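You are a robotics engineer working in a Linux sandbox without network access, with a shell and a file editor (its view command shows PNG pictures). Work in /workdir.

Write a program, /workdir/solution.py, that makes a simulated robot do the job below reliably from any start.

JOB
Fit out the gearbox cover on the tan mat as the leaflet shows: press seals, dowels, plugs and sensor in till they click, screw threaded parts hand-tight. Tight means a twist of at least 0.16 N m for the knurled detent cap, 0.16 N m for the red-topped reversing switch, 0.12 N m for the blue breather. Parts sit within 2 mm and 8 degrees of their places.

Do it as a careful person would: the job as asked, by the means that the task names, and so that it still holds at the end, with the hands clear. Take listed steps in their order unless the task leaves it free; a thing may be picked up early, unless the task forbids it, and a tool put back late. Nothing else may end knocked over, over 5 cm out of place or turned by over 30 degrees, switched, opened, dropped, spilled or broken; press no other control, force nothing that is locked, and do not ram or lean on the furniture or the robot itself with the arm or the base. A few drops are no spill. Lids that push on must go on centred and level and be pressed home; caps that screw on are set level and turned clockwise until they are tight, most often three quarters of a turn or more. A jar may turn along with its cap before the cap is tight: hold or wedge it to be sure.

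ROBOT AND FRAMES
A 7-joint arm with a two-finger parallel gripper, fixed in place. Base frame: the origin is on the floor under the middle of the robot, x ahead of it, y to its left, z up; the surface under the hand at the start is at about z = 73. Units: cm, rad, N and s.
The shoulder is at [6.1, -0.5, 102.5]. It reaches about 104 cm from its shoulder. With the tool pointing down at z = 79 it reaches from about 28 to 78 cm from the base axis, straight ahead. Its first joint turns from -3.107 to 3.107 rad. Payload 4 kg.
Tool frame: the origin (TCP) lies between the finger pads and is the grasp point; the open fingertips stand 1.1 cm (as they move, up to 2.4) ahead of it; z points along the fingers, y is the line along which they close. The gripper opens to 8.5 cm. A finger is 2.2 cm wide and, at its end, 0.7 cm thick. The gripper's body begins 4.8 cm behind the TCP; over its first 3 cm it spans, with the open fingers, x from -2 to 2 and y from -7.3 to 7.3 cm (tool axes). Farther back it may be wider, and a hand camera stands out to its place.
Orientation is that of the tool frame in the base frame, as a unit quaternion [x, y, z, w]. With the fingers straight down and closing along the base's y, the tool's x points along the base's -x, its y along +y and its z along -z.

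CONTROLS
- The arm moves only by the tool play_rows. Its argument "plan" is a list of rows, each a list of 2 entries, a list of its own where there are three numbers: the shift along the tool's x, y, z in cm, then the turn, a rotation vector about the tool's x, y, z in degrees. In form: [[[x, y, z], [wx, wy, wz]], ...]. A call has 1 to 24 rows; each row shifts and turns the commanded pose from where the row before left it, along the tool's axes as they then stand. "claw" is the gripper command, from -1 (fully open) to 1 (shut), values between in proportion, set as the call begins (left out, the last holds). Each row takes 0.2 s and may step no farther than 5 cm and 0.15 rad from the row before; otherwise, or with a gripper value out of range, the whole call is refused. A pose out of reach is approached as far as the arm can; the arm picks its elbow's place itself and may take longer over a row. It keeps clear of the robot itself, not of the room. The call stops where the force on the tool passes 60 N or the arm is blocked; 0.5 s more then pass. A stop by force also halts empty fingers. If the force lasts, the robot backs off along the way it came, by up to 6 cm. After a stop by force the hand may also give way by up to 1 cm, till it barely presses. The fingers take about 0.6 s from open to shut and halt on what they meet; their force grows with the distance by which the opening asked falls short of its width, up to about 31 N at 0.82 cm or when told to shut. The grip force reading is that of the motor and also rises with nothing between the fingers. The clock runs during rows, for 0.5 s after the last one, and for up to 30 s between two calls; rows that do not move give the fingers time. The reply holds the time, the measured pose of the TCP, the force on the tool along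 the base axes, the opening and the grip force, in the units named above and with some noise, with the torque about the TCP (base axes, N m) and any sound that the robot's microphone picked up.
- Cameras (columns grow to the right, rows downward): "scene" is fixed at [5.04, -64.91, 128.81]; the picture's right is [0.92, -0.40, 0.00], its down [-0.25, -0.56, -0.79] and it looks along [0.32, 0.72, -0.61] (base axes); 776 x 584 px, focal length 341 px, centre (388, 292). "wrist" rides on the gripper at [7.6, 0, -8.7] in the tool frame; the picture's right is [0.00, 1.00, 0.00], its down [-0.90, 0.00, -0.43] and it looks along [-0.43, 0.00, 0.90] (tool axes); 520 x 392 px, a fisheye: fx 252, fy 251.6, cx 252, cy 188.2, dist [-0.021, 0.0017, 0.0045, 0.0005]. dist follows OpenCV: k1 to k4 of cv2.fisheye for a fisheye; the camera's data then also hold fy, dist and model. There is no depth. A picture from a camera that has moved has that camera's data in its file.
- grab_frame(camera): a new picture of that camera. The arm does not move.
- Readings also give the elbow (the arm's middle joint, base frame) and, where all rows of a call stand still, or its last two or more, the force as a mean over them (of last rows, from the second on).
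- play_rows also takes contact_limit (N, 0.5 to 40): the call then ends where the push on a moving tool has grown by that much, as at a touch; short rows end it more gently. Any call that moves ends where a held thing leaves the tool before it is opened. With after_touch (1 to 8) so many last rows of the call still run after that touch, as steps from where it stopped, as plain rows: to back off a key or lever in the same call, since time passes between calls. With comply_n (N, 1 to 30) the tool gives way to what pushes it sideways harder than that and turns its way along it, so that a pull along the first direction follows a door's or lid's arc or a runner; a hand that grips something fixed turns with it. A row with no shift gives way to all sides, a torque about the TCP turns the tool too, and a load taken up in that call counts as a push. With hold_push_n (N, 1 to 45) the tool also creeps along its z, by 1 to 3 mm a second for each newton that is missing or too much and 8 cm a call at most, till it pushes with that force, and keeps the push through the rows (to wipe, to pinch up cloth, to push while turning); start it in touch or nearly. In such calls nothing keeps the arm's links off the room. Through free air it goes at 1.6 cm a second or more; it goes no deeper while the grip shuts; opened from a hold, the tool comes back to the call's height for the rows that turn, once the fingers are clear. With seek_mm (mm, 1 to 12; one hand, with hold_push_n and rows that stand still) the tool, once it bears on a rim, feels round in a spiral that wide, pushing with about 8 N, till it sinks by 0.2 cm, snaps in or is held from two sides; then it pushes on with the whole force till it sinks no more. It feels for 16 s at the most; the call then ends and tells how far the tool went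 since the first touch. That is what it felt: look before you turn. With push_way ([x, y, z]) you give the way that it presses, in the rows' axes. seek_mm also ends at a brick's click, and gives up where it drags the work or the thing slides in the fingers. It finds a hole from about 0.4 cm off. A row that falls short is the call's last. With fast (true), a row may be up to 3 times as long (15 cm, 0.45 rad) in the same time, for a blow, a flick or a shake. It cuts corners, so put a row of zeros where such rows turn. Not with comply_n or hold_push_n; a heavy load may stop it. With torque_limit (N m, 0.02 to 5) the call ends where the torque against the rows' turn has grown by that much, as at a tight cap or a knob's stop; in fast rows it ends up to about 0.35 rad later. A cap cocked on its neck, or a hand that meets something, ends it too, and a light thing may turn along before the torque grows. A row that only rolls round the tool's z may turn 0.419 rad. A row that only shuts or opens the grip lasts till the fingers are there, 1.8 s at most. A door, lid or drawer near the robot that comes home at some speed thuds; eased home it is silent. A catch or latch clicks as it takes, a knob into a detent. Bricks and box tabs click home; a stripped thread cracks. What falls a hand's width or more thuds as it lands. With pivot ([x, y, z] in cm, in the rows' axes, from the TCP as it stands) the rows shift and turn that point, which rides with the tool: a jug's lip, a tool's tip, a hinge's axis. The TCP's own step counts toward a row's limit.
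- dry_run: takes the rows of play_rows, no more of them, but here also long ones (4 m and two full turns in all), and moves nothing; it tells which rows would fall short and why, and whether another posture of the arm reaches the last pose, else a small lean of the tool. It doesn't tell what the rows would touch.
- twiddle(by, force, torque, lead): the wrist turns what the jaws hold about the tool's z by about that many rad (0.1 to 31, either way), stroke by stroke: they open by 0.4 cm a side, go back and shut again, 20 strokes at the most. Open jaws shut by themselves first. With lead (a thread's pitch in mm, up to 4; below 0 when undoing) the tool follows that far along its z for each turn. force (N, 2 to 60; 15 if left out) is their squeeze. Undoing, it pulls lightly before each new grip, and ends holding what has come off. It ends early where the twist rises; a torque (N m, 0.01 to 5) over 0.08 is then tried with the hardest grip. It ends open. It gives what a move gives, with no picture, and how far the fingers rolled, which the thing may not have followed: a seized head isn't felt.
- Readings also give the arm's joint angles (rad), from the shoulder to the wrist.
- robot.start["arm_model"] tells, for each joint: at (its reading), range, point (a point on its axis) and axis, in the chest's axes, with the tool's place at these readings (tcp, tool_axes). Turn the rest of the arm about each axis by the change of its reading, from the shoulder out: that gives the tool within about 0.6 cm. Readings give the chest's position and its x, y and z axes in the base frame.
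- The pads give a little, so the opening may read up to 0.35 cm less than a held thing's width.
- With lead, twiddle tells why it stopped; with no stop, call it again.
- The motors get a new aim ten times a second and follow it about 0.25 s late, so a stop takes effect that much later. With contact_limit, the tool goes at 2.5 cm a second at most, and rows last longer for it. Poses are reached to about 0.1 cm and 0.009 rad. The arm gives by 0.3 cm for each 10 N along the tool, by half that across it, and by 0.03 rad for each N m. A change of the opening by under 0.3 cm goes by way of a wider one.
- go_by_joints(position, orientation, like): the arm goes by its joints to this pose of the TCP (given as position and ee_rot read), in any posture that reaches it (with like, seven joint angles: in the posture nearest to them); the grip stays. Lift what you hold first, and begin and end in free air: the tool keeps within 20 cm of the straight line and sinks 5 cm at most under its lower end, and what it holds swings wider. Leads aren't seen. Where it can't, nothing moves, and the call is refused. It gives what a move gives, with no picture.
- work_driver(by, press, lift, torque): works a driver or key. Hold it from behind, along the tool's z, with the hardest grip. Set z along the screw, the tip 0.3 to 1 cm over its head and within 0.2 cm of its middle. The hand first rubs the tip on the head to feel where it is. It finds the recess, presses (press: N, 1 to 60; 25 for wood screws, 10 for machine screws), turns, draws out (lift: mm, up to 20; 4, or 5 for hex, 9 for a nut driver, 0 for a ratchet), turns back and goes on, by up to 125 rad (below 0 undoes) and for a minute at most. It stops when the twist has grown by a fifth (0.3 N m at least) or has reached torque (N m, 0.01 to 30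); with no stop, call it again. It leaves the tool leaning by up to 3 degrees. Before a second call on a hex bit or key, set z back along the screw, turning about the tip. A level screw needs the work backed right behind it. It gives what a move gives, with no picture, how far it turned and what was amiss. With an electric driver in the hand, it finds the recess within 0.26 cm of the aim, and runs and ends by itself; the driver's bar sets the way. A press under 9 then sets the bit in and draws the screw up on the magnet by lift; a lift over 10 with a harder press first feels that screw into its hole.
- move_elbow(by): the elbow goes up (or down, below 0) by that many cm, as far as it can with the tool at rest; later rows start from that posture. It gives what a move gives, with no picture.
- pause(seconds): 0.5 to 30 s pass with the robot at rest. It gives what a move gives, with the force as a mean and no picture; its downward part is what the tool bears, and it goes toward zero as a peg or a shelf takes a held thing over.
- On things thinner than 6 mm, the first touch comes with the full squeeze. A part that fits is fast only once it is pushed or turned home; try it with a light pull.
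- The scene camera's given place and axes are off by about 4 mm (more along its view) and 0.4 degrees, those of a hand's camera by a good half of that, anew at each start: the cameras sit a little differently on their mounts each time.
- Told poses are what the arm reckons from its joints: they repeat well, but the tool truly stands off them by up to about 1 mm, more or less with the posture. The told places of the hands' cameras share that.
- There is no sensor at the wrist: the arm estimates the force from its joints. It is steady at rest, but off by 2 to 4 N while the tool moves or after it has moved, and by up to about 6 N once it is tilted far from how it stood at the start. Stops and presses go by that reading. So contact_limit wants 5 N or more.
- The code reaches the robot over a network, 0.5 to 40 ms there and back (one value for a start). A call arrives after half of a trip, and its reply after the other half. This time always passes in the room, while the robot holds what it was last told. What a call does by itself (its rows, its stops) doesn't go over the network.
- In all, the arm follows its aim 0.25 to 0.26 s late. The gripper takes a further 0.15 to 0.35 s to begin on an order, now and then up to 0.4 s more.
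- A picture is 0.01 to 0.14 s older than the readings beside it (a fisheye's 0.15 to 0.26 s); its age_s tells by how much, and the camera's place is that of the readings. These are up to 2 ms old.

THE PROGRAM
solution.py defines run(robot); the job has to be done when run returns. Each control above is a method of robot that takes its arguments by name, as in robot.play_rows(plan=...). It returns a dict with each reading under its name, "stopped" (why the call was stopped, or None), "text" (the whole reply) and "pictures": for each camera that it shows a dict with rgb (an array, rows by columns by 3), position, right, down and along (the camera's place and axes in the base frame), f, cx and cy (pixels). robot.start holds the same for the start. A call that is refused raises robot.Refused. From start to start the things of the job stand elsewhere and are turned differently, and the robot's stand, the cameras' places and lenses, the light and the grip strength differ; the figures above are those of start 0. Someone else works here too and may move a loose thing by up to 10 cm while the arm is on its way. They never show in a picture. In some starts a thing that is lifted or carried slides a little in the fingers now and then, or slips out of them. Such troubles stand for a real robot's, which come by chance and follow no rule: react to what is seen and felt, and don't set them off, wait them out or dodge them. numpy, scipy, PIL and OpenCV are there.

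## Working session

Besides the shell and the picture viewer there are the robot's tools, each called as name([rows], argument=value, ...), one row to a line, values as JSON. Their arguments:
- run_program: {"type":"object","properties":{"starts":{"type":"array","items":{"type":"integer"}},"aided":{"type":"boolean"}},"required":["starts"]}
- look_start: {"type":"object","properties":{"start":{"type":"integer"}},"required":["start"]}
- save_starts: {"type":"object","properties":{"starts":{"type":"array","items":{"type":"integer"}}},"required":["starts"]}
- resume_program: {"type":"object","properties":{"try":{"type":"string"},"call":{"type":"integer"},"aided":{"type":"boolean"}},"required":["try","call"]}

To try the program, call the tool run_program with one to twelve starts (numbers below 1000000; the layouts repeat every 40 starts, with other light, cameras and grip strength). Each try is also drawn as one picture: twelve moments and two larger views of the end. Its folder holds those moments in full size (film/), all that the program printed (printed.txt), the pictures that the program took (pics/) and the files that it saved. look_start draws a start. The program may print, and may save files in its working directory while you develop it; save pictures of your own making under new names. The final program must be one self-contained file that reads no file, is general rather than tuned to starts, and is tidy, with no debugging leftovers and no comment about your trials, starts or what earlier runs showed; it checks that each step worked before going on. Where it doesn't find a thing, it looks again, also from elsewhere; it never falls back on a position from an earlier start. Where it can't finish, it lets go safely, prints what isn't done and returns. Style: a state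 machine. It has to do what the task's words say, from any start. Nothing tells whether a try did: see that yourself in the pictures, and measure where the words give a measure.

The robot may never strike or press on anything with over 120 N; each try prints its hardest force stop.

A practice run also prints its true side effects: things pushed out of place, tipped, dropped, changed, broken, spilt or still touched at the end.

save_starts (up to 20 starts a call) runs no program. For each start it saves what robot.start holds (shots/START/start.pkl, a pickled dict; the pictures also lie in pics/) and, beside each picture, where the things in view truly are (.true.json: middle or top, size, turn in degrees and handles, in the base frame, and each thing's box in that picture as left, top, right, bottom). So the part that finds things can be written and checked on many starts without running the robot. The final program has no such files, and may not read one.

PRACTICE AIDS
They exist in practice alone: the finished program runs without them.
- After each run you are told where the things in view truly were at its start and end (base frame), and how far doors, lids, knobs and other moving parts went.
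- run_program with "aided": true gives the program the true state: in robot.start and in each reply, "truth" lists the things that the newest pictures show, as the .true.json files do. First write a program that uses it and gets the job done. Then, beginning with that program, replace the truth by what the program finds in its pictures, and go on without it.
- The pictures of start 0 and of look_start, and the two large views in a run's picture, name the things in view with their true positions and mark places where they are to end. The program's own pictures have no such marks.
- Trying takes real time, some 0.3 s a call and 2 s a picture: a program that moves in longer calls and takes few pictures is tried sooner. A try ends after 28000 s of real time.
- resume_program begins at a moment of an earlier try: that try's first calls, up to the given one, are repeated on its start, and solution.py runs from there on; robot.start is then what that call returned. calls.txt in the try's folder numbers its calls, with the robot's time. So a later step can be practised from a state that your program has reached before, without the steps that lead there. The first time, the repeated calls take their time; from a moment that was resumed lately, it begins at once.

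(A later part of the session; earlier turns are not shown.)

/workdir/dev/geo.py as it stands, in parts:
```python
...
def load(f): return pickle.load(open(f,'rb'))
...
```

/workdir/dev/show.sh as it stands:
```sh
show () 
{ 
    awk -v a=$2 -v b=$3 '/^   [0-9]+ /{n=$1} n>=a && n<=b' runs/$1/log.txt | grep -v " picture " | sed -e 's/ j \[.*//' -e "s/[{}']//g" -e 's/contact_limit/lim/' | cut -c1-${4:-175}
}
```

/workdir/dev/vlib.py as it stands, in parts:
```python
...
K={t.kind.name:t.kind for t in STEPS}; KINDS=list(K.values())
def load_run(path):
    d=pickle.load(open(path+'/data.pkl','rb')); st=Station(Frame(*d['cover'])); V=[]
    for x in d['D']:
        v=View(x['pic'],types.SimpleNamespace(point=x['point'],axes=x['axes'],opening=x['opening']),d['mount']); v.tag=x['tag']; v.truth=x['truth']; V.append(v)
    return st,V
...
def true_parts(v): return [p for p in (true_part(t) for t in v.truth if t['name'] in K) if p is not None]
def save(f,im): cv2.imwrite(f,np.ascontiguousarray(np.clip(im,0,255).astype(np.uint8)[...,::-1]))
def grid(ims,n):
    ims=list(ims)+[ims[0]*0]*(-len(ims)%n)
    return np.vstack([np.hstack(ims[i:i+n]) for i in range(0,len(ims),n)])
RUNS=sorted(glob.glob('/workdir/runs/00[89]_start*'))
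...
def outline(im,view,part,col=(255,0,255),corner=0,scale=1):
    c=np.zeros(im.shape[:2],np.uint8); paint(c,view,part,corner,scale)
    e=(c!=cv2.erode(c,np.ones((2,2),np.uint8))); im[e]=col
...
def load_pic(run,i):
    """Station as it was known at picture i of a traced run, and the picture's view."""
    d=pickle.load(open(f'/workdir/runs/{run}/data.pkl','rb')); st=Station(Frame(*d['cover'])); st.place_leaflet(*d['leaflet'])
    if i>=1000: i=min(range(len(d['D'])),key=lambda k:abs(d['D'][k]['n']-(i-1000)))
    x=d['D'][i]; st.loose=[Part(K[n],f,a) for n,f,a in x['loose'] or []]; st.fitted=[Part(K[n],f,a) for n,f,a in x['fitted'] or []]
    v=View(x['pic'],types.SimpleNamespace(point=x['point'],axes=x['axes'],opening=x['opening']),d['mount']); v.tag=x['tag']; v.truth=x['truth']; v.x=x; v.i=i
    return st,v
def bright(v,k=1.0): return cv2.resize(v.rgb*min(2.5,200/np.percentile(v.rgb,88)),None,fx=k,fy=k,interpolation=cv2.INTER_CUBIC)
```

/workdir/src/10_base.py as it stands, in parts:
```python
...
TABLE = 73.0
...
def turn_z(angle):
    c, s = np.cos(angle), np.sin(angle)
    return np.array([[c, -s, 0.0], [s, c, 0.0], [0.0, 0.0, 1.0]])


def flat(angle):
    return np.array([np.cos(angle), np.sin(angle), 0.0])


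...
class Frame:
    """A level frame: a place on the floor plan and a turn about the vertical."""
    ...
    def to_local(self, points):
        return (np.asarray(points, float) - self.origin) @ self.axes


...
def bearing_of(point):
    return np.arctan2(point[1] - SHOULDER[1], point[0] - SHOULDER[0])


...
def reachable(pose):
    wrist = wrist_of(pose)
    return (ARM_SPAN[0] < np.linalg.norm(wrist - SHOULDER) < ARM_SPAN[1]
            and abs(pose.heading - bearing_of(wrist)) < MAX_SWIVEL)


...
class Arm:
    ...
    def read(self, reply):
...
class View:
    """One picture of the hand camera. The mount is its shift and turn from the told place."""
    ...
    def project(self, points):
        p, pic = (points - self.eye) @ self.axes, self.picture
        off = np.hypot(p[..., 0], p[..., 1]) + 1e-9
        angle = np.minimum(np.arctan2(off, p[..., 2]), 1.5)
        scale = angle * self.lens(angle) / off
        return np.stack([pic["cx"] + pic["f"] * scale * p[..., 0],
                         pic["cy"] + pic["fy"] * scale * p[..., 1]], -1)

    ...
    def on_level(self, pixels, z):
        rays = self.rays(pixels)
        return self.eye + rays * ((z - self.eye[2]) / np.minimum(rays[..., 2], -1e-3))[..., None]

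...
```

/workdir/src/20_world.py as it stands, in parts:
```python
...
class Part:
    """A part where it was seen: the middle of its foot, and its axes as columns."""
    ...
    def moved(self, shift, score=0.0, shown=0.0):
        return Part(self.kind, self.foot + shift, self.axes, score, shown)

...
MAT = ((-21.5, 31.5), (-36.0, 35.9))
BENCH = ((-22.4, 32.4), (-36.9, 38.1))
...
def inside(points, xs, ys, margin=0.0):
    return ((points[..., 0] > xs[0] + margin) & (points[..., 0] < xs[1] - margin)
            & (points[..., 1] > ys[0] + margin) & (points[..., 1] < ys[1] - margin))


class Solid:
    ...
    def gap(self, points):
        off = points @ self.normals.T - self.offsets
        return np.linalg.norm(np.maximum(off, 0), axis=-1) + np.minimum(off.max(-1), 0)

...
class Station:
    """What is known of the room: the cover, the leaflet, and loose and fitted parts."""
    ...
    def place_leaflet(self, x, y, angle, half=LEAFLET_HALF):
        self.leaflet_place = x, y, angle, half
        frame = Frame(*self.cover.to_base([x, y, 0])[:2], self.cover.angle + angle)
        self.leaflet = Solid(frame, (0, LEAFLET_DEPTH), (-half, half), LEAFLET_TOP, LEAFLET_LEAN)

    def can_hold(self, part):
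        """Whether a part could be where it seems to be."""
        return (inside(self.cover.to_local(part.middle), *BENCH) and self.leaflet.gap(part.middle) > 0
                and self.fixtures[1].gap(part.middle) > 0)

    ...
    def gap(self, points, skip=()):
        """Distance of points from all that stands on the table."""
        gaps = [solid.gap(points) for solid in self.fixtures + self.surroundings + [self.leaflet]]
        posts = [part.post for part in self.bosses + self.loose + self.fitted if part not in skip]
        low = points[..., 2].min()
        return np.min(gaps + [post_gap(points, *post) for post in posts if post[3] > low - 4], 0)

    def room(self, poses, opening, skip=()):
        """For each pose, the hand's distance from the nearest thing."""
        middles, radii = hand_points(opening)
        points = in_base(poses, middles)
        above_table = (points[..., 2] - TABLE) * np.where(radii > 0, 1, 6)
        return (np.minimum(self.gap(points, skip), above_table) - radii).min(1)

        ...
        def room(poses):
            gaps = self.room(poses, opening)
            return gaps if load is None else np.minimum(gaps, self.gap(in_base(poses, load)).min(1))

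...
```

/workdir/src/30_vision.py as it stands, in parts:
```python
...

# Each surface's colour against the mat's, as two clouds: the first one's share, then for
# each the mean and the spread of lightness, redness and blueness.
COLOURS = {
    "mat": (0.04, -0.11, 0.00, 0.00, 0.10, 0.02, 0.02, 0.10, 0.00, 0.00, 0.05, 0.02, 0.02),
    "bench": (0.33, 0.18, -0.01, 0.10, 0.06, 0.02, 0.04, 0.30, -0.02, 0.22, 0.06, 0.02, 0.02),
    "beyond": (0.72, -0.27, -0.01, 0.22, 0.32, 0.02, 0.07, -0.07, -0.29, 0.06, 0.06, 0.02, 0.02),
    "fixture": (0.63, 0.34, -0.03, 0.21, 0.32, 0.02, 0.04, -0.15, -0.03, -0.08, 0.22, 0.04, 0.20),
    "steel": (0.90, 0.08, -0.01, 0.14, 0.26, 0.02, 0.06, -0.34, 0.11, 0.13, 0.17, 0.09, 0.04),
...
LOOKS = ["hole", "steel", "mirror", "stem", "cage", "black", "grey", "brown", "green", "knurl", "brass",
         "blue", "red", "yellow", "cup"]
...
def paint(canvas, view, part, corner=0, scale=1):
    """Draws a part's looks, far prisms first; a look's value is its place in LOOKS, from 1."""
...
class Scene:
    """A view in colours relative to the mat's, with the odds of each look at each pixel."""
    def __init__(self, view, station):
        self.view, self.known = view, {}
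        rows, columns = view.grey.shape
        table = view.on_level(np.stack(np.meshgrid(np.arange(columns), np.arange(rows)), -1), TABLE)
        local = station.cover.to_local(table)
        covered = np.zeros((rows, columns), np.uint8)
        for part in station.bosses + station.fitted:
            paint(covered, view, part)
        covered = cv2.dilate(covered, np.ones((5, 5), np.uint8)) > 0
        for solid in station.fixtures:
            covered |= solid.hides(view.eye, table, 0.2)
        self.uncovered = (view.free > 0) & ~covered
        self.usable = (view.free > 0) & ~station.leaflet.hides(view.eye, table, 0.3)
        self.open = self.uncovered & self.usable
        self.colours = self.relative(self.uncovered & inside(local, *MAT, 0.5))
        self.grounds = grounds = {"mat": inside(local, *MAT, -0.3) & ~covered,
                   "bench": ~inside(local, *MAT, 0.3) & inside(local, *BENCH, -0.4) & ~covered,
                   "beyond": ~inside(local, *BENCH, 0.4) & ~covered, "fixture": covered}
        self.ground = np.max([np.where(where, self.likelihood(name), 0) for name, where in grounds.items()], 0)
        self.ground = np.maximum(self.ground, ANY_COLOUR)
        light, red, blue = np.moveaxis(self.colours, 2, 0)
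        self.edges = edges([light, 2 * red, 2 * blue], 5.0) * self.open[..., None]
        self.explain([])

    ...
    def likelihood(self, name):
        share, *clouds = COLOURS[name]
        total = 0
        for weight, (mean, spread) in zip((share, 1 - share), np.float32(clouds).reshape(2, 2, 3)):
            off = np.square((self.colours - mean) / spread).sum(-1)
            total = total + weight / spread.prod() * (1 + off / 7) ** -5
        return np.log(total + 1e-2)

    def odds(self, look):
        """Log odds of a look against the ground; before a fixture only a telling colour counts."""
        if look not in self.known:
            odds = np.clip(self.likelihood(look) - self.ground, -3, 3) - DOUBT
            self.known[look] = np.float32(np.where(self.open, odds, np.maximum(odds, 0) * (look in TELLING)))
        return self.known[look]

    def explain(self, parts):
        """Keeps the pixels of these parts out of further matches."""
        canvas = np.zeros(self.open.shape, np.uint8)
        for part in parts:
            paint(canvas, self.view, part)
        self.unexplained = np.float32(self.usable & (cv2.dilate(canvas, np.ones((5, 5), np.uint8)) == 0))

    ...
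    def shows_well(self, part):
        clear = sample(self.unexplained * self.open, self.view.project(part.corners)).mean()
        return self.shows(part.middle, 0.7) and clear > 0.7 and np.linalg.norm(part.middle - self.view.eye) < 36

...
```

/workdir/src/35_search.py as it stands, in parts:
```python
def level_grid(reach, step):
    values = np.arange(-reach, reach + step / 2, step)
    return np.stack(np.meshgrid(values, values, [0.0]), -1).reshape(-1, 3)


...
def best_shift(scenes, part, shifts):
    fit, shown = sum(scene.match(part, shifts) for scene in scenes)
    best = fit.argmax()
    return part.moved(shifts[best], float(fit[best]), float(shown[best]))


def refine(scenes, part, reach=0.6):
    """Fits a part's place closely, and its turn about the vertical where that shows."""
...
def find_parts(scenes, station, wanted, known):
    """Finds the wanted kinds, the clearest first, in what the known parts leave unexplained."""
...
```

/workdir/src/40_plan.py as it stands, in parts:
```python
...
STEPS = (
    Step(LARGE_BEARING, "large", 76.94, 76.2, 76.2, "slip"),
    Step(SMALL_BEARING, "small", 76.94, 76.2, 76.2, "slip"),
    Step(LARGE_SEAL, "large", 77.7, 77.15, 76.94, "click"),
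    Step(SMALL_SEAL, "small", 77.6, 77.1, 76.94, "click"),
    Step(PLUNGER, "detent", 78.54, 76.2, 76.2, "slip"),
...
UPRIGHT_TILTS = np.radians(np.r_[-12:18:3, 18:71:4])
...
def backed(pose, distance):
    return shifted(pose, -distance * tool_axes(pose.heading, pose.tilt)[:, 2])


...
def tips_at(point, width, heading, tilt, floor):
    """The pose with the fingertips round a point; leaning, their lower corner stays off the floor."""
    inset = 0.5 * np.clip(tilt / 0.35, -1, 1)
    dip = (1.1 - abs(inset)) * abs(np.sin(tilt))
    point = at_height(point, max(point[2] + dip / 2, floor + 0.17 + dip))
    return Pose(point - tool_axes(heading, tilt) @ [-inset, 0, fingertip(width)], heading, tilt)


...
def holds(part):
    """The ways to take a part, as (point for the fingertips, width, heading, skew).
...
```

View /tmp/a.png

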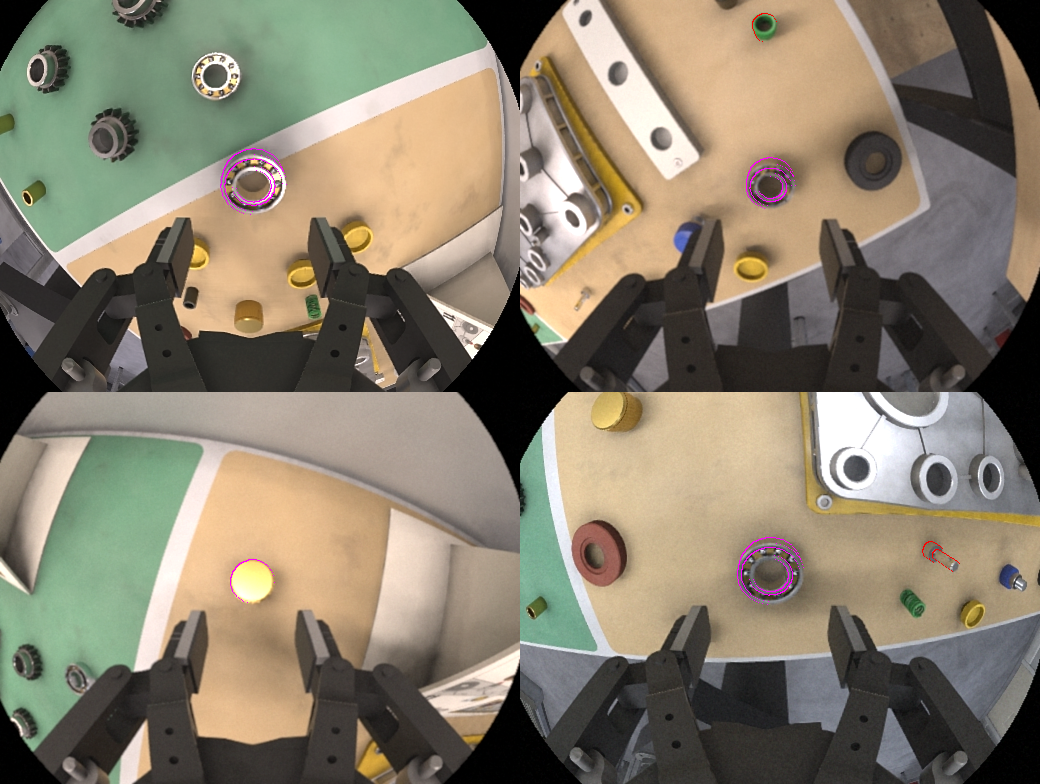

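```bash
cd /workdir && cat dev/samples.py dev/learn.py dev/ev_near.py dev/ev_survey.py; du -sh runs/011_start4/data.pkl; df -h /workdir | tail -1; free -g | head -2
```

```text
exec(open('/workdir/dev/vlib.py').read())
from collections import defaultdict
rng=np.random.default_rng(0); out=defaultdict(list)
def take(name,c,m,n):
    x=c[m]
    if len(x): out[name].append(x[rng.choice(len(x),min(n,len(x)),replace=False)])
for r in RUNS:
    st,SS=load_scenes(r)
    for S in SS[1:]:
        v=S.view; H,W=v.grey.shape
        P=true_parts(v); odd=[t for t in v.truth if t['name'] in K and t['tilt']>12]
        lab=np.zeros((H,W),np.uint8)
        for p in sorted(P,key=lambda p:-np.linalg.norm(p.middle-v.eye)): paint(lab,v,p)
        near=cv2.dilate((lab>0).astype(np.uint8),np.ones((3,3),np.uint8))>0
        close=cv2.dilate((lab>0).astype(np.uint8),np.ones((21,21),np.uint8))>0
        for t in odd:
            u=v.project(np.array(t['centre'])); m=np.zeros((H,W),np.uint8); cv2.circle(m,tuple(u.astype(int)),35,1,-1); near|=m>0
        for p in P:
            ray=p.middle-v.eye; d=np.linalg.norm(ray)
            if d>34 or -ray[2]/d<0.72: continue
            one=np.zeros((H,W),np.uint8); paint(one,v,p)
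            for i in np.unique(one)[1:]:
                take(LOOKS[i-1],S.colours,(one==i)&(lab==i)&S.open,40)
                take(p.kind.name+':'+LOOKS[i-1],S.colours,(one==i)&(lab==i)&S.open,40)
        G=S.grounds
        only=G['mat']&~G['bench']&S.open&~near
        take('mat',S.colours,only,150); take('mat',S.colours,only&close,250)
        take('bench',S.colours,G['bench']&~G['mat']&~G['beyond']&S.open&~near,60)
        tb=st.cover.to_local(v.on_level(np.stack(np.meshgrid(np.arange(W),np.arange(H)),-1),TABLE))
        take('beyond',S.colours,G['beyond']&~G['bench']&S.open&~near&inside(tb,*BENCH,-2.5),100)
        take('fixture',S.colours,(v.free>0)&~S.uncovered&~near,200)
pickle.dump({k:np.vstack(x) for k,x in out.items()},open('/workdir/dev/samples.pkl','wb'))
import pickle,numpy as np,re
S=pickle.load(open('/workdir/dev/samples.pkl','rb')); rng=np.random.default_rng(0)
names=["mat","bench","beyond","fixture","steel","mirror","stem","cage","black","grey","brown","green","knurl","brass","blue","red","yellow","cup"]
lines=[]
for n in names:
    x=S[n]; x=x[rng.choice(len(x),min(len(x),20000),replace=False)]; best=None
    for trial in range(6):
        j=trial%3; r=np.c_[x[:,j]>np.quantile(x[:,j],(0.5,0.25)[trial//3])].astype(float); r=np.c_[r,1-r]; u=np.ones_like(r)
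        for it in range(40):
            w=r.mean(0); m=np.array([(r[:,k]*u[:,k])@x/(r[:,k]*u[:,k]).sum() for k in range(2)])
            s=np.sqrt(np.array([(r[:,k]*u[:,k])@(x-m[k])**2/r[:,k].sum() for k in range(2)])+np.array([.03,.015,.015])**2)
            d=(((x[:,None]-m)/s)**2).sum(-1); p=w/s.prod(1)*(1+d/7)**-5; ll=np.log(p.sum(1)+1e-2).mean(); r=p/p.sum(1,keepdims=True); u=10/(7+d)
        if best is None or ll>best[0]: best=(ll,w,m,s)
    ll,w,m,s=best
    vals=[w[0],*m[0],*s[0],*m[1],*s[1]]
    lines.append('    "%s": (%s),'%(n,', '.join(('%.2f'%v).replace('-0.00','0.00') for v in vals))); print(lines[-1],round(ll,2))
f='/workdir/src/30_vision.py'; t=open(f).read()
t=re.sub(r'COLOURS = \{\n.*?\}\n',lambda m:'COLOURS = {\n'+'\n'.join(lines)+'\n}\n',t,count=1,flags=re.S); open(f,'w').write(t)
exec(open('/workdir/dev/vlib.py').read())
from collections import defaultdict
cv2.setNumThreads(1)
import os
if not os.path.exists('/tmp/near.pkl'): pass
W=[float(a) for a in sys.argv[1:]] or [EDGE_WEIGHT]
R=defaultdict(list)
for r in RUNS:
    st,SS=load_scenes(r)
    for S in SS[9:]:
        v=S.view; k=K[v.tag[5:]]; P=[p for p in true_parts(v) if p.kind is k]
        if not P: continue
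        p=min(P,key=lambda p:np.linalg.norm(p.foot-v.tool[0]))
        if np.linalg.norm((p.foot-v.tool[0])[:2])>6: continue
        for w in W:
            EDGE_WEIGHT=w
            q=refine([S],p.moved(np.array([0.23,-0.17,0])),1.0)
            e=(q.foot-p.foot); h=np.arctan2(v.tool[1][1,0],v.tool[1][0,0]); e=turn_z(-h)@e
            R[w,k.name].append((e[0],e[1],np.degrees(np.arctan2((q.axes@p.axes.T)[1,0],(q.axes@p.axes.T)[0,0])),q.score/max(q.shown,1),q.shown,int(r.split('start')[1])))
for (w,n),x in sorted(R.items()):
    x=np.array(x); i=np.hypot(x[:,0],x[:,1]).argmax()
    print(w,'%-28s'%n,len(x),'mean',x[:,:3].mean(0).round(2),'sd',x[:,:3].std(0).round(2),'worst',x[i,:2].round(2),int(x[i,5]),'q min/med',x[:,3].min().round(2),np.median(x[:,3]).round(2),'px',int(x[:,4].min()))
exec(open('/workdir/dev/vlib.py').read())
cv2.setNumThreads(1)
from multiprocessing import Pool
def one(r):
    st,SS=load_scenes(r); out=[]
    T={}
    for S in SS:
        for t in S.view.truth:
            if t['name'] in K: T[t['name'],tuple(np.round(t['centre'],0))]=t
    t0=time.time(); F=find_parts(SS[1:9],st,[k for k in KINDS for _ in range(k.count)],[]); dt=time.time()-t0
    out.append(f'{r[-12:]} found {len(F)} truth {len(T)} {dt:.0f}s minq {min((round(p.score/max(p.shown,1),2),p.kind.name) for p in F)} mins {min((int(p.score),p.kind.name) for p in F)}')
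    for p in F:
        c=[t for t in T.values() if t['name']==p.kind.name]
        t=min(c,key=lambda t:np.linalg.norm(p.middle-t['centre'])) if c else None
        if t is None: out.append('   no truth '+p.kind.name); continue
        tp=true_part(t); e=np.linalg.norm((p.middle-(tp.middle if tp else t['centre']))[:2])
        if e>0.3 or not p.upright or tp is None: out.append(f'   {p.kind.name} err {e:.2f} axis {p.axes[:,2].round(2)} true tilt {t["tilt"]} yaw {t["yaw"]} score {p.score:.0f}/{p.shown:.0f} at {st.cover.to_local(p.middle).round(1)}')
    return '\n'.join(out)
with Pool(2) as P:
    for o in P.imap(one,[r for r in RUNS if len(sys.argv)<2 or r.split('start')[1] in sys.argv[1:]]): print(o,flush=True)
75M	runs/011_start4/data.pkl
/dev/vda        252G  3.5G   78G   5% /
               total        used        free      shared  buff/cache   available
Mem:               3           0           3           0           0           3
```

```bash
cd /workdir && cat > /tmp/v2.py <<'E'
exec(open('/workdir/dev/vlib.py').read())
for run,n in (('011_start28',1022),('011_start37',1262)):
    st,v=load_pic(run,n); kind=K[v.x['step'][0]]
    part=min((p for p in st.loose if p.kind is kind),key=lambda p:np.linalg.norm(p.foot-v.tool[0]))
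    sc=Scene(v,st); lab=np.zeros(v.grey.shape,np.uint8); paint(lab,v,part)
    for i in np.unique(lab)[1:]:
        m=lab==i; L=LOOKS[i-1]
        print(L,m.sum(),'rgb',np.percentile(v.rgb[m],[10,50,90],axis=0).round().tolist(),'col',np.percentile(sc.colours[m],[10,50,90],axis=0).round(2).tolist(),'odds',L!='hole' and sc.odds(L)[m].mean().round(2))
E
python /tmp/v2.py | sed 's/0000*[0-9]*//g; s/9999*[0-9]*//g'
```

```text
hole 838 rgb [[98.0, 81.0, 64.0], [119.0, 100.0, 79.0], [150.0, 123.0, 110.0]] col [[-0.12, -0.02, -0.05], [0.05, 0.0, 0.03], [0.28, 0.01, 0.16]] odds False
steel 1108 rgb [[128.0, 120.0, 116.0], [181.0, 169.0, 164.0], [255.0, 255.0, 251.0]] col [[0.14, -0.07, 0.14], [0.42, -0.03, 0.21], [0.77, -0.02, 0.24]] odds -0.23
mirror 340 rgb [[93.0, 102.0, 90.0], [121.0, 115.0, 109.0], [140.0, 132.0, 128.0]] col [[0.07, -0.22, 0.06], [0.14, -0.03, 0.19], [0.32, -0.02, 0.22]] odds -3.34
cage 1163 rgb [[62.0, 51.0, 39.0], [120.0, 107.0, 83.0], [235.0, 206.0, 158.0]] col [[-0.57, -0.07, -0.18], [0.03, -0.03, 0.05], [0.53, -0.0, 0.22]] odds 0.38
brass 1533 rgb [[187.0, 152.0, 93.0], [254.0, 225.0, 132.0], [255.0, 255.0, 183.0]] col [[0.06, -0.22, -0.26], [0.39, -0.14, -0.19], [0.59, -0.05, -0.04]] odds -0.43
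```

```bash
cd /workdir && cat >> dev/vlib.py <<'E'
def traced(run,tags):
    """Yields (station, view) for the pictures of a traced run that were taken in these states."""
    d=pickle.load(open(run+'/data.pkl','rb'))
    for i,x in enumerate(d['D']):
        if x['tag'] not in tags: continue
        st=Station(Frame(*d['cover'])); st.place_leaflet(*d['leaflet'])
        st.loose=[Part(K[n],f,a) for n,f,a in x['loose'] or []]; st.fitted=[Part(K[n],f,a) for n,f,a in x['fitted'] or []]
        v=View(x['pic'],types.SimpleNamespace(point=x['point'],axes=x['axes'],opening=x['opening']),d['mount']); v.tag=x['tag']; v.truth=x['truth']; v.x=x; v.i=i
        yield st,v
def grounds(st,S):
    v=S.view; H,W=v.grey.shape
    local=st.cover.to_local(v.on_level(np.stack(np.meshgrid(np.arange(W),np.arange(H)),-1),TABLE))
    return local,{"mat":inside(local,*MAT,0.3),"bench":~inside(local,*MAT,-0.3)&inside(local,*BENCH,0.4),"beyond":~inside(local,*BENCH,-0.4)&inside(local,*BENCH,-2.5)}
E
cat > dev/samples.py <<'E'
exec(open('/workdir/dev/vlib.py').read())
from collections import defaultdict
from multiprocessing import Pool
cv2.setNumThreads(1)
def scenes(r):
    if r in RUNS:
        st,V=load_run(r); st.place_leaflet(*pickle.load(open(r+'/data.pkl','rb'))['leaflet'])
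        for v in V[1:]: yield st,Scene(v,st)
    else:
        seen=set()
        for st,v in traced(r,('survey','approach')):
            key=tuple(v.tool[0].round(0))
            if key not in seen: seen.add(key); yield st,Scene(v,st)
def one(r):
    rng=np.random.default_rng(0); out=defaultdict(list)
    def take(name,c,m,n):
        x=c[m]
        if len(x): out[name].append(x[rng.choice(len(x),min(n,len(x)),replace=False)])
    for st,S in scenes(r):
        v=S.view; H,W=v.grey.shape
        P=[p for p in true_parts(v) if p.foot[2]<73.6]; odd=[t for t in v.truth if t['name'] in K and t['tilt']>12]
        lab=np.zeros((H,W),np.uint8)
        for p in sorted(P,key=lambda p:-np.linalg.norm(p.middle-v.eye)): paint(lab,v,p)
        near=cv2.dilate((lab>0).astype(np.uint8),np.ones((3,3),np.uint8))>0
        close=cv2.dilate((lab>0).astype(np.uint8),np.ones((21,21),np.uint8))>0
        for t in odd:
            u=v.project(np.array(t['centre'])); m=np.zeros((H,W),np.uint8); cv2.circle(m,tuple(u.astype(int)),35,1,-1); near|=m>0
        for p in P:
            ray=p.middle-v.eye; d=np.linalg.norm(ray)
            if d>34 or -ray[2]/d<0.65: continue
            own=np.zeros((H,W),np.uint8); paint(own,v,p)
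            for i in np.unique(own)[1:]: take(LOOKS[i-1],S.colours,(own==i)&(lab==i)&S.open,80 if d<22 else 30)
        _,G=grounds(st,S); only=G['mat']&S.open&~near
        take('mat',S.colours,only,100); take('mat',S.colours,only&close,170)
        take('bench',S.colours,G['bench']&S.open&~near,60); take('beyond',S.colours,G['beyond']&S.open&~near,100)
        take('fixture',S.colours,(v.free>0)&~S.uncovered&~near,100)
    return {k:np.vstack(x) for k,x in out.items()}
with Pool(2) as P: R=P.map(one,RUNS+sorted(r for a in sys.argv[1:] for r in glob.glob(f'/workdir/runs/{a}_start*')),1)
pickle.dump({k:np.vstack([r[k] for r in R if k in r]) for k in R[0]},open('/workdir/dev/samples.pkl','wb'))
E
cat > dev/learn.py <<'E'
import pickle,numpy as np,re
S=pickle.load(open('/workdir/dev/samples.pkl','rb')); rng=np.random.default_rng(0)
names=["mat","bench","beyond","fixture","steel","mirror","stem","cage","black","grey","brown","green","knurl","brass","blue","red","yellow","cup"]
def dens(x,w,m,s): d=(((x[:,None]-m)/s)**2).sum(-1); return w/s.prod(1)*(1+d/7)**-5,d
def fit(x,g,n):
    best=None
    for trial in range(8):
        m=x[rng.choice(len(x),n,p=g/g.sum())]; s=np.tile(x.std(0),(n,1)); w=np.ones(n)/n
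        for it in range(40):
            p,d=dens(x,w,m,s); r=p/p.sum(1,keepdims=True)*g[:,None]; u=10/(7+d)
            w=r.sum(0)/g.sum(); m=np.array([(r[:,k]*u[:,k])@x/(r[:,k]*u[:,k]).sum() for k in range(n)])
            s=np.sqrt(np.array([(r[:,k]*u[:,k])@(x-m[k])**2/r[:,k].sum() for k in range(n)])+np.array([.03,.015,.015])**2)
        ll=g@np.log(dens(x,w,m,s)[0].sum(1)+1e-2)/g.sum()
        if best is None or ll>best[0]: best=(ll,w,m,s)
    return best
lines=[]
for n in names:
    x=S[n]; x=x[rng.choice(len(x),min(len(x),12000),replace=False)].astype(float); g=np.ones(len(x))
    ll,w,m,s=fit(x,g,3)
    if n not in names[:4]:
        p=dens(x,w,m,s)[0].sum(1); g=np.clip(p/np.median(p),0.01,1)**-0.3; ll,w,m,s=fit(x,g,3)
    o=np.argsort(-w); pad=' '*(len(n)+9)
    rows=['(%s)'%', '.join(('%.2f'%v).replace('-0.00','0.00') for v in (w[k],*m[k],*s[k])) for k in o]
    lines.append('    "%s": (%s),'%(n,(',\n'+pad).join(rows))); print(n,len(S[n]),round(ll,2),*rows)
f='/workdir/src/30_vision.py'; t=open(f).read()
t=re.sub(r'COLOURS = \{\n.*?\}\n',lambda m:'COLOURS = {\n'+'\n'.join(lines)+'\n}\n',t,count=1,flags=re.S); open(f,'w').write(t)
E
cp src/30_vision.py /tmp/30_old.py; export OMP_NUM_THREADS=1; time python dev/samples.py 010 011 && time python dev/learn.py | cut -c1-170 && python - <<'E'
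p='/workdir/src/30_vision.py'; s=open(p).read()
s=s.replace('''# Each surface's colour against the mat's, as two clouds: the first one's share, then for
# each the mean and the spread of lightness, redness and blueness.''','''# Each surface's colour against the mat's, as three clouds. A cloud is its share, then the
# mean and the spread of lightness, redness and blueness.''')
s=s.replace('''        share, *clouds = COLOURS[name]
        total = 0
        for weight, (mean, spread) in zip((share, 1 - share), np.float32(clouds).reshape(2, 2, 3)):
            off = np.square((self.colours - mean) / spread).sum(-1)
            total = total + weight / spread.prod() * (1 + off / 7) ** -5
''','''        total = 0
        for cloud in np.float32(COLOURS[name]):
            off = np.square((self.colours - cloud[1:4]) / cloud[4:]).sum(-1)
            total = total + cloud[0] / cloud[4:].prod() * (1 + off / 7) ** -5
''').replace('''        self.grounds = grounds = {"mat": inside(local, *MAT, -0.3) & ~covered,''','''        grounds = {"mat": inside(local, *MAT, -0.3) & ~covered,''')
open(p,'w').write(s)
E
```

```text
mat 186978 10.26 (0.62, 0.10, 0.00, 0.00, 0.05, 0.02, 0.02) (0.35, 0.10, 0.00, 0.00, 0.05, 0.02, 0.02) (0.03, -0.13, 0.00, 0.00, 0.10, 0.02, 0.02)
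bench 41640 8.98 (0.66, 0.30, -0.02, 0.22, 0.06, 0.02, 0.02) (0.19, 0.15, -0.01, 0.08, 0.05, 0.02, 0.03) (0.15, 0.22, -0.01, 0.14, 0.06, 0.02, 0.03)
beyond 69400 7.11 (0.44, -0.14, -0.01, 0.25, 0.14, 0.02, 0.03) (0.29, -0.07, -0.29, 0.06, 0.06, 0.02, 0.02) (0.27, -0.68, -0.01, 0.12, 0.36, 0.02, 0.07)
fixture 67246 5.75 (0.49, 0.44, -0.03, 0.22, 0.22, 0.02, 0.03) (0.39, -0.16, -0.01, 0.07, 0.25, 0.02, 0.12) (0.12, -0.14, -0.08, -0.39, 0.19, 0.03, 0.10)
steel 31523 5.6 (0.59, -0.03, -0.01, 0.12, 0.20, 0.02, 0.07) (0.23, 0.50, -0.03, 0.19, 0.23, 0.03, 0.04) (0.18, -0.36, 0.13, 0.13, 0.20, 0.11, 0.04)
mirror 29573 7.29 (0.74, -0.12, 0.00, 0.00, 0.13, 0.02, 0.04) (0.18, 0.03, -0.01, 0.11, 0.14, 0.02, 0.05) (0.08, 0.37, -0.03, 0.18, 0.17, 0.04, 0.04)
stem 10139 6.59 (0.45, 0.00, 0.00, 0.04, 0.11, 0.02, 0.06) (0.30, 0.23, -0.02, 0.19, 0.24, 0.02, 0.04) (0.25, -0.30, 0.00, 0.11, 0.15, 0.02, 0.07)
cage 13835 5.3 (0.63, -0.19, -0.02, 0.13, 0.34, 0.02, 0.08) (0.26, -0.14, -0.04, -0.10, 0.32, 0.02, 0.08) (0.11, 0.49, -0.08, 0.01, 0.14, 0.04, 0.13)
black 36374 5.94 (0.63, -0.50, -0.01, 0.01, 0.33, 0.02, 0.05) (0.25, -0.41, -0.01, 0.16, 0.21, 0.02, 0.03) (0.12, -1.12, -0.02, 0.08, 0.18, 0.03, 0.04)
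grey 8682 7.32 (0.50, 0.50, -0.02, 0.23, 0.13, 0.02, 0.02) (0.29, 0.04, -0.01, 0.18, 0.25, 0.02, 0.03) (0.21, -0.23, 0.00, 0.11, 0.34, 0.02, 0.05)
brown 6260 6.21 (0.64, -0.21, 0.28, 0.06, 0.16, 0.03, 0.02) (0.19, -0.19, 0.09, 0.03, 0.18, 0.07, 0.04) (0.17, -0.79, 0.22, -0.01, 0.17, 0.06, 0.03)
green 8856 4.16 (0.37, -0.33, -0.20, -0.07, 0.34, 0.10, 0.06) (0.37, -0.56, -0.49, -0.22, 0.26, 0.07, 0.04) (0.26, -0.54, -0.66, -0.32, 0.21, 0.06, 0.04)
knurl 7933 6.77 (0.68, -0.37, 0.02, -0.28, 0.10, 0.02, 0.07) (0.27, -0.14, 0.01, -0.07, 0.11, 0.02, 0.06) (0.05, 0.00, -0.05, -0.18, 0.12, 0.03, 0.06)
brass 7961 5.52 (0.70, -0.12, -0.05, -0.22, 0.21, 0.03, 0.06) (0.17, 0.42, -0.15, -0.13, 0.13, 0.04, 0.08) (0.12, 0.52, -0.07, 0.19, 0.09, 0.03, 0.07)
blue 7210 5.77 (0.45, -0.08, 0.07, 0.78, 0.10, 0.02, 0.07) (0.42, -0.14, 0.07, 0.48, 0.29, 0.02, 0.12) (0.13, -0.07, 0.02, 0.14, 0.19, 0.02, 0.09)
red 9400 4.74 (0.41, -0.02, 0.25, 0.11, 0.30, 0.15, 0.05) (0.39, -0.11, 0.67, 0.09, 0.11, 0.08, 0.03) (0.20, -0.47, 0.56, 0.05, 0.14, 0.12, 0.03)
yellow 30270 5.17 (0.45, 0.14, -0.11, -0.34, 0.10, 0.04, 0.10) (0.30, -0.19, -0.03, -0.17, 0.22, 0.03, 0.11) (0.26, -0.26, -0.09, -0.46, 0.17, 0.03, 0.09)
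cup 29436 5.76 (0.57, 0.01, -0.11, -0.45, 0.15, 0.02, 0.06) (0.22, 0.15, -0.09, -0.26, 0.10, 0.05, 0.06) (0.21, -0.50, -0.10, -0.58, 0.17, 0.03, 0.09)
real	1m13.605s
user	2m12.974s
sys	0m2.708s

real	0m20.429s
user	0m19.964s
sys	0m0.062s
```

```bash
cd /workdir && cat > dev/ev_near.py <<'E'
exec(open('/workdir/dev/vlib.py').read())
from collections import defaultdict
from multiprocessing import Pool
cv2.setNumThreads(1)
def one(r):
    out=[]; seen=set(); rng=np.random.default_rng(0)
    for st,v in traced(r,('approach',)):
        key=tuple(v.tool[0].round(0))
        if key in seen: continue
        seen.add(key); k=K[v.x['step'][0]]; A=[p for p in true_parts(v) if p.foot[2]<73.6]; P=[p for p in A if p.kind is k]
        S=Scene(v,st); s=int(r.split('start')[1]); aim=v.tool[0]+8.2*v.tool[1][:,2]
        for o in A:
            S.explain([a for a in A if a is not o])
            if S.shows_well(o): b=best_shift([S],o,level_grid(.4,.1)); out.append(('other',o.kind.name,0,0,0,b.score/max(b.shown,1),b.shown,s))
        if not P: continue
        p=min(P,key=lambda p:np.linalg.norm(p.foot-aim))
        if np.linalg.norm((p.foot-aim)[:2])>2.5: continue
        S.explain([a for a in A if a is not p])
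        q=refine([S],p.moved(np.array([0.23,-0.17,0])),1.0)
        e=(q.foot-p.foot); h=np.arctan2(v.tool[1][1,0],v.tool[1][0,0]); e=turn_z(-h)@e
        out.append(('near',k.name,e[0],e[1],np.degrees(np.arctan2((q.axes@p.axes.T)[1,0],(q.axes@p.axes.T)[0,0])),q.score/max(q.shown,1),q.shown,s))
        S.explain(A)
        for _ in range(3):
            g=p.moved(flat(rng.uniform(0,6.3))*(p.post[2]*2+1.5))
            if st.gap(g.middle)>p.post[2] and st.can_hold(g) and S.shows_well(g):
                b=best_shift([S],g,level_grid(.6,.1)); out.append(('none',k.name,0,0,0,b.score/max(b.shown,1),b.shown,s))
    return out
R=defaultdict(list)
with Pool(2) as P:
    for o in P.imap(one,sorted(r for a in sys.argv[1:] for r in glob.glob(f'/workdir/runs/{a}_start*'))):
        for x in o: R[x[:2]].append(x[2:])
for n in K:
    x=np.array(R['near',n]); i=np.hypot(x[:,0],x[:,1]).argmax(); o=np.array(R['other',n]); z=np.array(R['none',n])
    print('%-16s'%n[:16],len(x),'mean',x[:,:3].mean(0).round(2),'sd',x[:,:3].std(0).round(2),'worst',x[i,:2].round(2),int(x[i,5]),'q',np.percentile(x[:,3],[0,50]).round(2),'other',len(o),np.percentile(o[:,3],[0,5,50]).round(2),'none',len(z),np.percentile(z[:,3],[50,100]).round(2))
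E
export OMP_NUM_THREADS=1; time python dev/ev_near.py 010 011; sed -i 's/\[k for k in KINDS for _ in range(k.count)\]/[t.kind for t in STEPS]/' dev/ev_survey.py; time python dev/ev_survey.py | cut -c1-160
```

```text
large ball beari 18 mean [-0.01 -0.03 -0.  ] sd [0.07 0.1  0.  ] worst [ 0.01 -0.2 ] 4 q [0.7  1.57] other 22 [0.64 0.68 1.53] none 33 [-2.97 -2.68]
small ball beari 12 mean [-0.03  0.02 -0.  ] sd [0.08 0.07 0.  ] worst [-0.14  0.16] 17 q [1.41 1.63] other 16 [-0.14  0.98  1.58] none 31 [-3.15 -2.84]
large oil seal   17 mean [-0.02 -0.04 -0.  ] sd [0.09 0.1  0.  ] worst [-0.21 -0.01] 13 q [1.55 1.8 ] other 21 [1.53 1.61 1.79] none 30 [-3.42 -3.3 ]
small oil seal   15 mean [-0.01  0.01 -0.  ] sd [0.08 0.08 0.  ] worst [ 0.16 -0.08] 4 q [1.68 1.92] other 22 [1.66 1.83 1.91] none 35 [-3.4  -1.51]
detent plunger   15 mean [-0.03 -0.01  0.  ] sd [0.06 0.08 0.  ] worst [ 0.06 -0.17] 4 q [1.82 2.03] other 22 [0.62 1.21 1.92] none 35 [-3.98 -2.72]
green detent spr 12 mean [-0.01 -0.03 -0.  ] sd [0.07 0.1  0.  ] worst [-0.03  0.19] 17 q [1.39 1.5 ] other 21 [0.93 1.16 1.5 ] none 31 [-4.   -3.98]
knurled detent c 15 mean [ 0.01 -0.04 -0.  ] sd [0.07 0.07 0.  ] worst [ 0.14 -0.12] 9 q [1.14 1.94] other 30 [1.13 1.21 2.  ] none 40 [-4.   -3.96]
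blue breather    16 mean [-0.04 -0.01  0.  ] sd [0.08 0.08 0.  ] worst [-0.13  0.1 ] 17 q [1.43 2.25] other 24 [1.41 1.58 2.16] none 32 [-4.   -2.63]
red-topped rever 16 mean [-0.02 -0.02  0.37] sd [0.09 0.06 1.76] worst [-0.2  -0.03] 3 q [1.01 1.78] other 31 [0.98 1.26 1.73] none 20 [-3.99 -3.46]
black speed sens 14 mean [-0.08 -0.    0.71] sd [0.08 0.07 1.22] worst [-0.22 -0.05] 13 q [1.86 2.13] other 34 [1.69 1.89 2.08] none 24 [-3.99 -1.55]
hollow dowel     27 mean [-0.01 -0.01 -0.  ] sd [0.09 0.07 0.  ] worst [ 0.21 -0.1 ] 4 q [1.46 1.95] other 71 [1.19 1.43 1.85] none 72 [-3.99 -2.2 ]
yellow port plug 41 mean [-0.05 -0.01 -0.  ] sd [0.09 0.08 0.  ] worst [-0.21 -0.08] 13 q [1.8  2.31] other 134 [0.7  1.73 2.27] none 92 [-4.   -3.95]
/008_start13 found 15 truth 15 17s minq (1.76, 'hollow dowel') mins (683, 'hollow dowel')
/008_start17 found 15 truth 15 17s minq (1.44, 'detent plunger') mins (574, 'hollow dowel')
s/008_start4 found 15 truth 15 14s minq (1.32, 'yellow port plug') mins (1178, 'hollow dowel')
   detent plunger err 0.23 axis [ 0.82 -0.56 -0.12] true tilt 97 yaw -121.0 score 2040/1155 at [10.3 -1.  73.6]
s/008_start6 found 15 truth 15 14s minq (1.56, 'hollow dowel') mins (1051, 'hollow dowel')
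s/009_start0 found 15 truth 15 14s minq (1.69, 'large ball bearing') mins (614, 'detent plunger')
s/009_start1 found 15 truth 15 16s minq (1.31, 'large ball bearing') mins (997, 'hollow dowel')
/009_start12 found 15 truth 15 16s minq (1.38, 'green detent spring') mins (887, 'hollow dowel')
/009_start15 found 15 truth 15 16s minq (1.58, 'small ball bearing') mins (921, 'detent plunger')
/009_start16 found 15 truth 15 17s minq (1.68, 'small ball bearing') mins (1390, 'hollow dowel')
/009_start19 found 15 truth 15 16s minq (1.57, 'detent plunger') mins (1116, 'hollow dowel')
   blue breather err 0.12 axis [-0.73  0.59  0.34] true tilt 70 yaw -104.0 score 2342/991 at [ -3.  -17.3  74.1]
s/009_start2 found 15 truth 15 17s minq (1.19, 'hollow dowel') mins (532, 'detent plunger')
/009_start22 found 15 truth 15 17s minq (1.59, 'small ball bearing') mins (923, 'hollow dowel')
   blue breather err 0.13 axis [ 0.  0. -1.] true tilt 180 yaw 88.0 score 3835/2277 at [-15.   -8.2  74.7]
/009_start28 found 15 truth 15 15s minq (1.22, 'large ball bearing') mins (546, 'detent plunger')
   blue breather err 0.13 axis [-0.66  0.66  0.34] true tilt 70 yaw -108.0 score 2465/1082 at [  1.  -17.3  74.1]
s/009_start7 found 15 truth 15 14s minq (1.46, 'black speed sensor') mins (612, 'detent plunger')
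s/009_start8 found 15 truth 15 17s minq (1.65, 'small ball bearing') mins (1102, 'hollow dowel')
s/009_start9 found 15 truth 15 16s minq (1.59, 'green detent spring') mins (822, 'detent plunger')
real	0m39.669s
user	1m9.084s
sys	0m1.272s

real	2m43.874s
user	5m13.570s
sys	0m2.482s
```

```bash
cd /workdir
cat > /tmp/v3.py <<'E'
exec(open('/workdir/dev/vlib.py').read())
ims=[]
for run,n,bore in (('011_start19',1087,'small'),('011_start30',1264,'switch'),('011_start30',1264,'sensor'),('011_start13',1584,'port 3')):
    st,v=load_pic(run,n); step=[t for t in STEPS if t.bore==bore][0]
    sc=Scene(v,st); st.loose+=find_parts([sc],st,[step.kind] if not any(p.kind is step.kind for p in st.loose) else [],st.loose)
    im=bright(v)
    print(run,np.round(st.leaflet_place,2),[(p.kind.name[:12],st.cover.to_local(p.foot).round(1).tolist(),p.axes[:,2].round(1).tolist()) for p in st.loose if p.kind is step.kind or not p.upright])
    for p in st.loose: outline(im,v,p)
    ims.append(im)
    for part in [p for p in st.loose if p.kind is step.kind]:
        R=[]
        for point,width,heading,skew in holds(part):
            for tilt in UPRIGHT_TILTS:
                pose=tips_at(point,width,heading,tilt,TABLE)
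                if reachable(pose) and reachable(backed(pose,6)):
                    R.append((st.room([pose,backed(pose,2),backed(pose,4)],width+0.7+2.2*abs(skew),[part]).min(),np.degrees(heading-bearing_of(point)),np.degrees(tilt),np.degrees(skew)))
        print('  ',np.round(sorted(R)[-3:],2).tolist(), 'gap',(st.gap(part.corners,[part])).min().round(2))
save('/tmp/a.png',grid(ims,2))
E
python /tmp/v3.py; . dev/show.sh; show 011_start13 465 500 | grep -E "^[a-z]|TRUTH|claw: 1.0|part|lim" | head -40
```

```text
011_start19 [12.14 -0.87 -0.03 21.  ] [('blue breathe', [-2.8, -18.9, 73.5], [-0.7, 0.6, 0.3]), ('small ball b', [16.1, -25.5, 73.0], [0.0, 0.0, 1.0])]
   [[-0.67, 30.0, 66.0, 0.0], [-0.64, 30.0, 58.0, 0.0], [-0.64, 30.0, 62.0, 0.0]] gap 1.73
011_start30 [12.14  0.87  0.03 21.  ] [('red-topped r', [2.2, -16.9, 73.0], [0.0, 0.0, 1.0])]
   [[0.58, 122.8, 15.0, -20.0], [0.6, 122.8, 22.0, -20.0], [0.6, 122.8, 18.0, -20.0]] gap 0.38
011_start30 [12.14  0.87  0.03 21.  ] [('black speed ', [-14.3, -3.3, 73.0], [0.0, 0.0, 1.0])]
   [[4.14, 25.31, -6.0, -20.0], [4.2, 25.31, -9.0, -20.0], [4.27, 25.31, -12.0, -20.0]] gap 4.06
011_start13 [12.38 -0.37  0.05 21.  ] []
  TRUTH done [59.5, 27.0, 77.3] yaw 157.0 tilt 0 z [76.4, 78.1] from bore [0.02 0.08]
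next_step yellow port plug/port 2 sw -0 tilt 0
approach yellow port plug/port 3 sw -0 tilt 0
pick yellow port plug/port 3 sw -74 tilt -6
  part [58.02 39.18 73.  ] axis [0. 0. 1.] q 1.27 grip cost 2.11 w 2.96 open 4.5 tilt 15
   470 t1189 5 lim: 10 p[57.85, 39.37, 76.38] f[1, 2, 0] w4.53 g0.1 
   471 t1191 3 claw: 1.0 p[57.9, 39.33, 76.6] f[1, 1, 2] w2.05 g39.0 
search yellow port plug/port 3 sw -76 tilt 15
approach yellow port plug/port 3 sw 56 tilt 12
pick yellow port plug/port 3 sw 91 tilt 6
  part [57.61 39.5  73.  ] axis [0. 0. 1.] q 1.60 grip cost 0.69 w 2.96 open 4.5 tilt 3
   482 t1210 5 lim: 10 p[57.58, 39.53, 76.2] f[1, 2, 0] w4.5 g0.1 
   486 t1214 3 claw: 1.0 p[57.62, 39.57, 76.39] f[2, 1, 0] w2.05 g38.7 
search yellow port plug/port 3 sw 91 tilt 3
approach yellow port plug/port 3 sw 56 tilt 12
pick yellow port plug/port 3 sw 91 tilt 6
  part [57.58 39.44 73.  ] axis [0. 0. 1.] q 1.47 grip cost 0.72 w 2.96 open 4.5 tilt 3
   497 t1237 5 lim: 10 p[57.59, 39.43, 76.34] f[1, 2, 0] w4.5 g0.2 
   498 t1238 3 claw: 1.0 p[57.6, 39.44, 76.39] f[2, 1, 1] w2.05 g39.1 
search yellow port plug/port 3 sw 90 tilt 3
```

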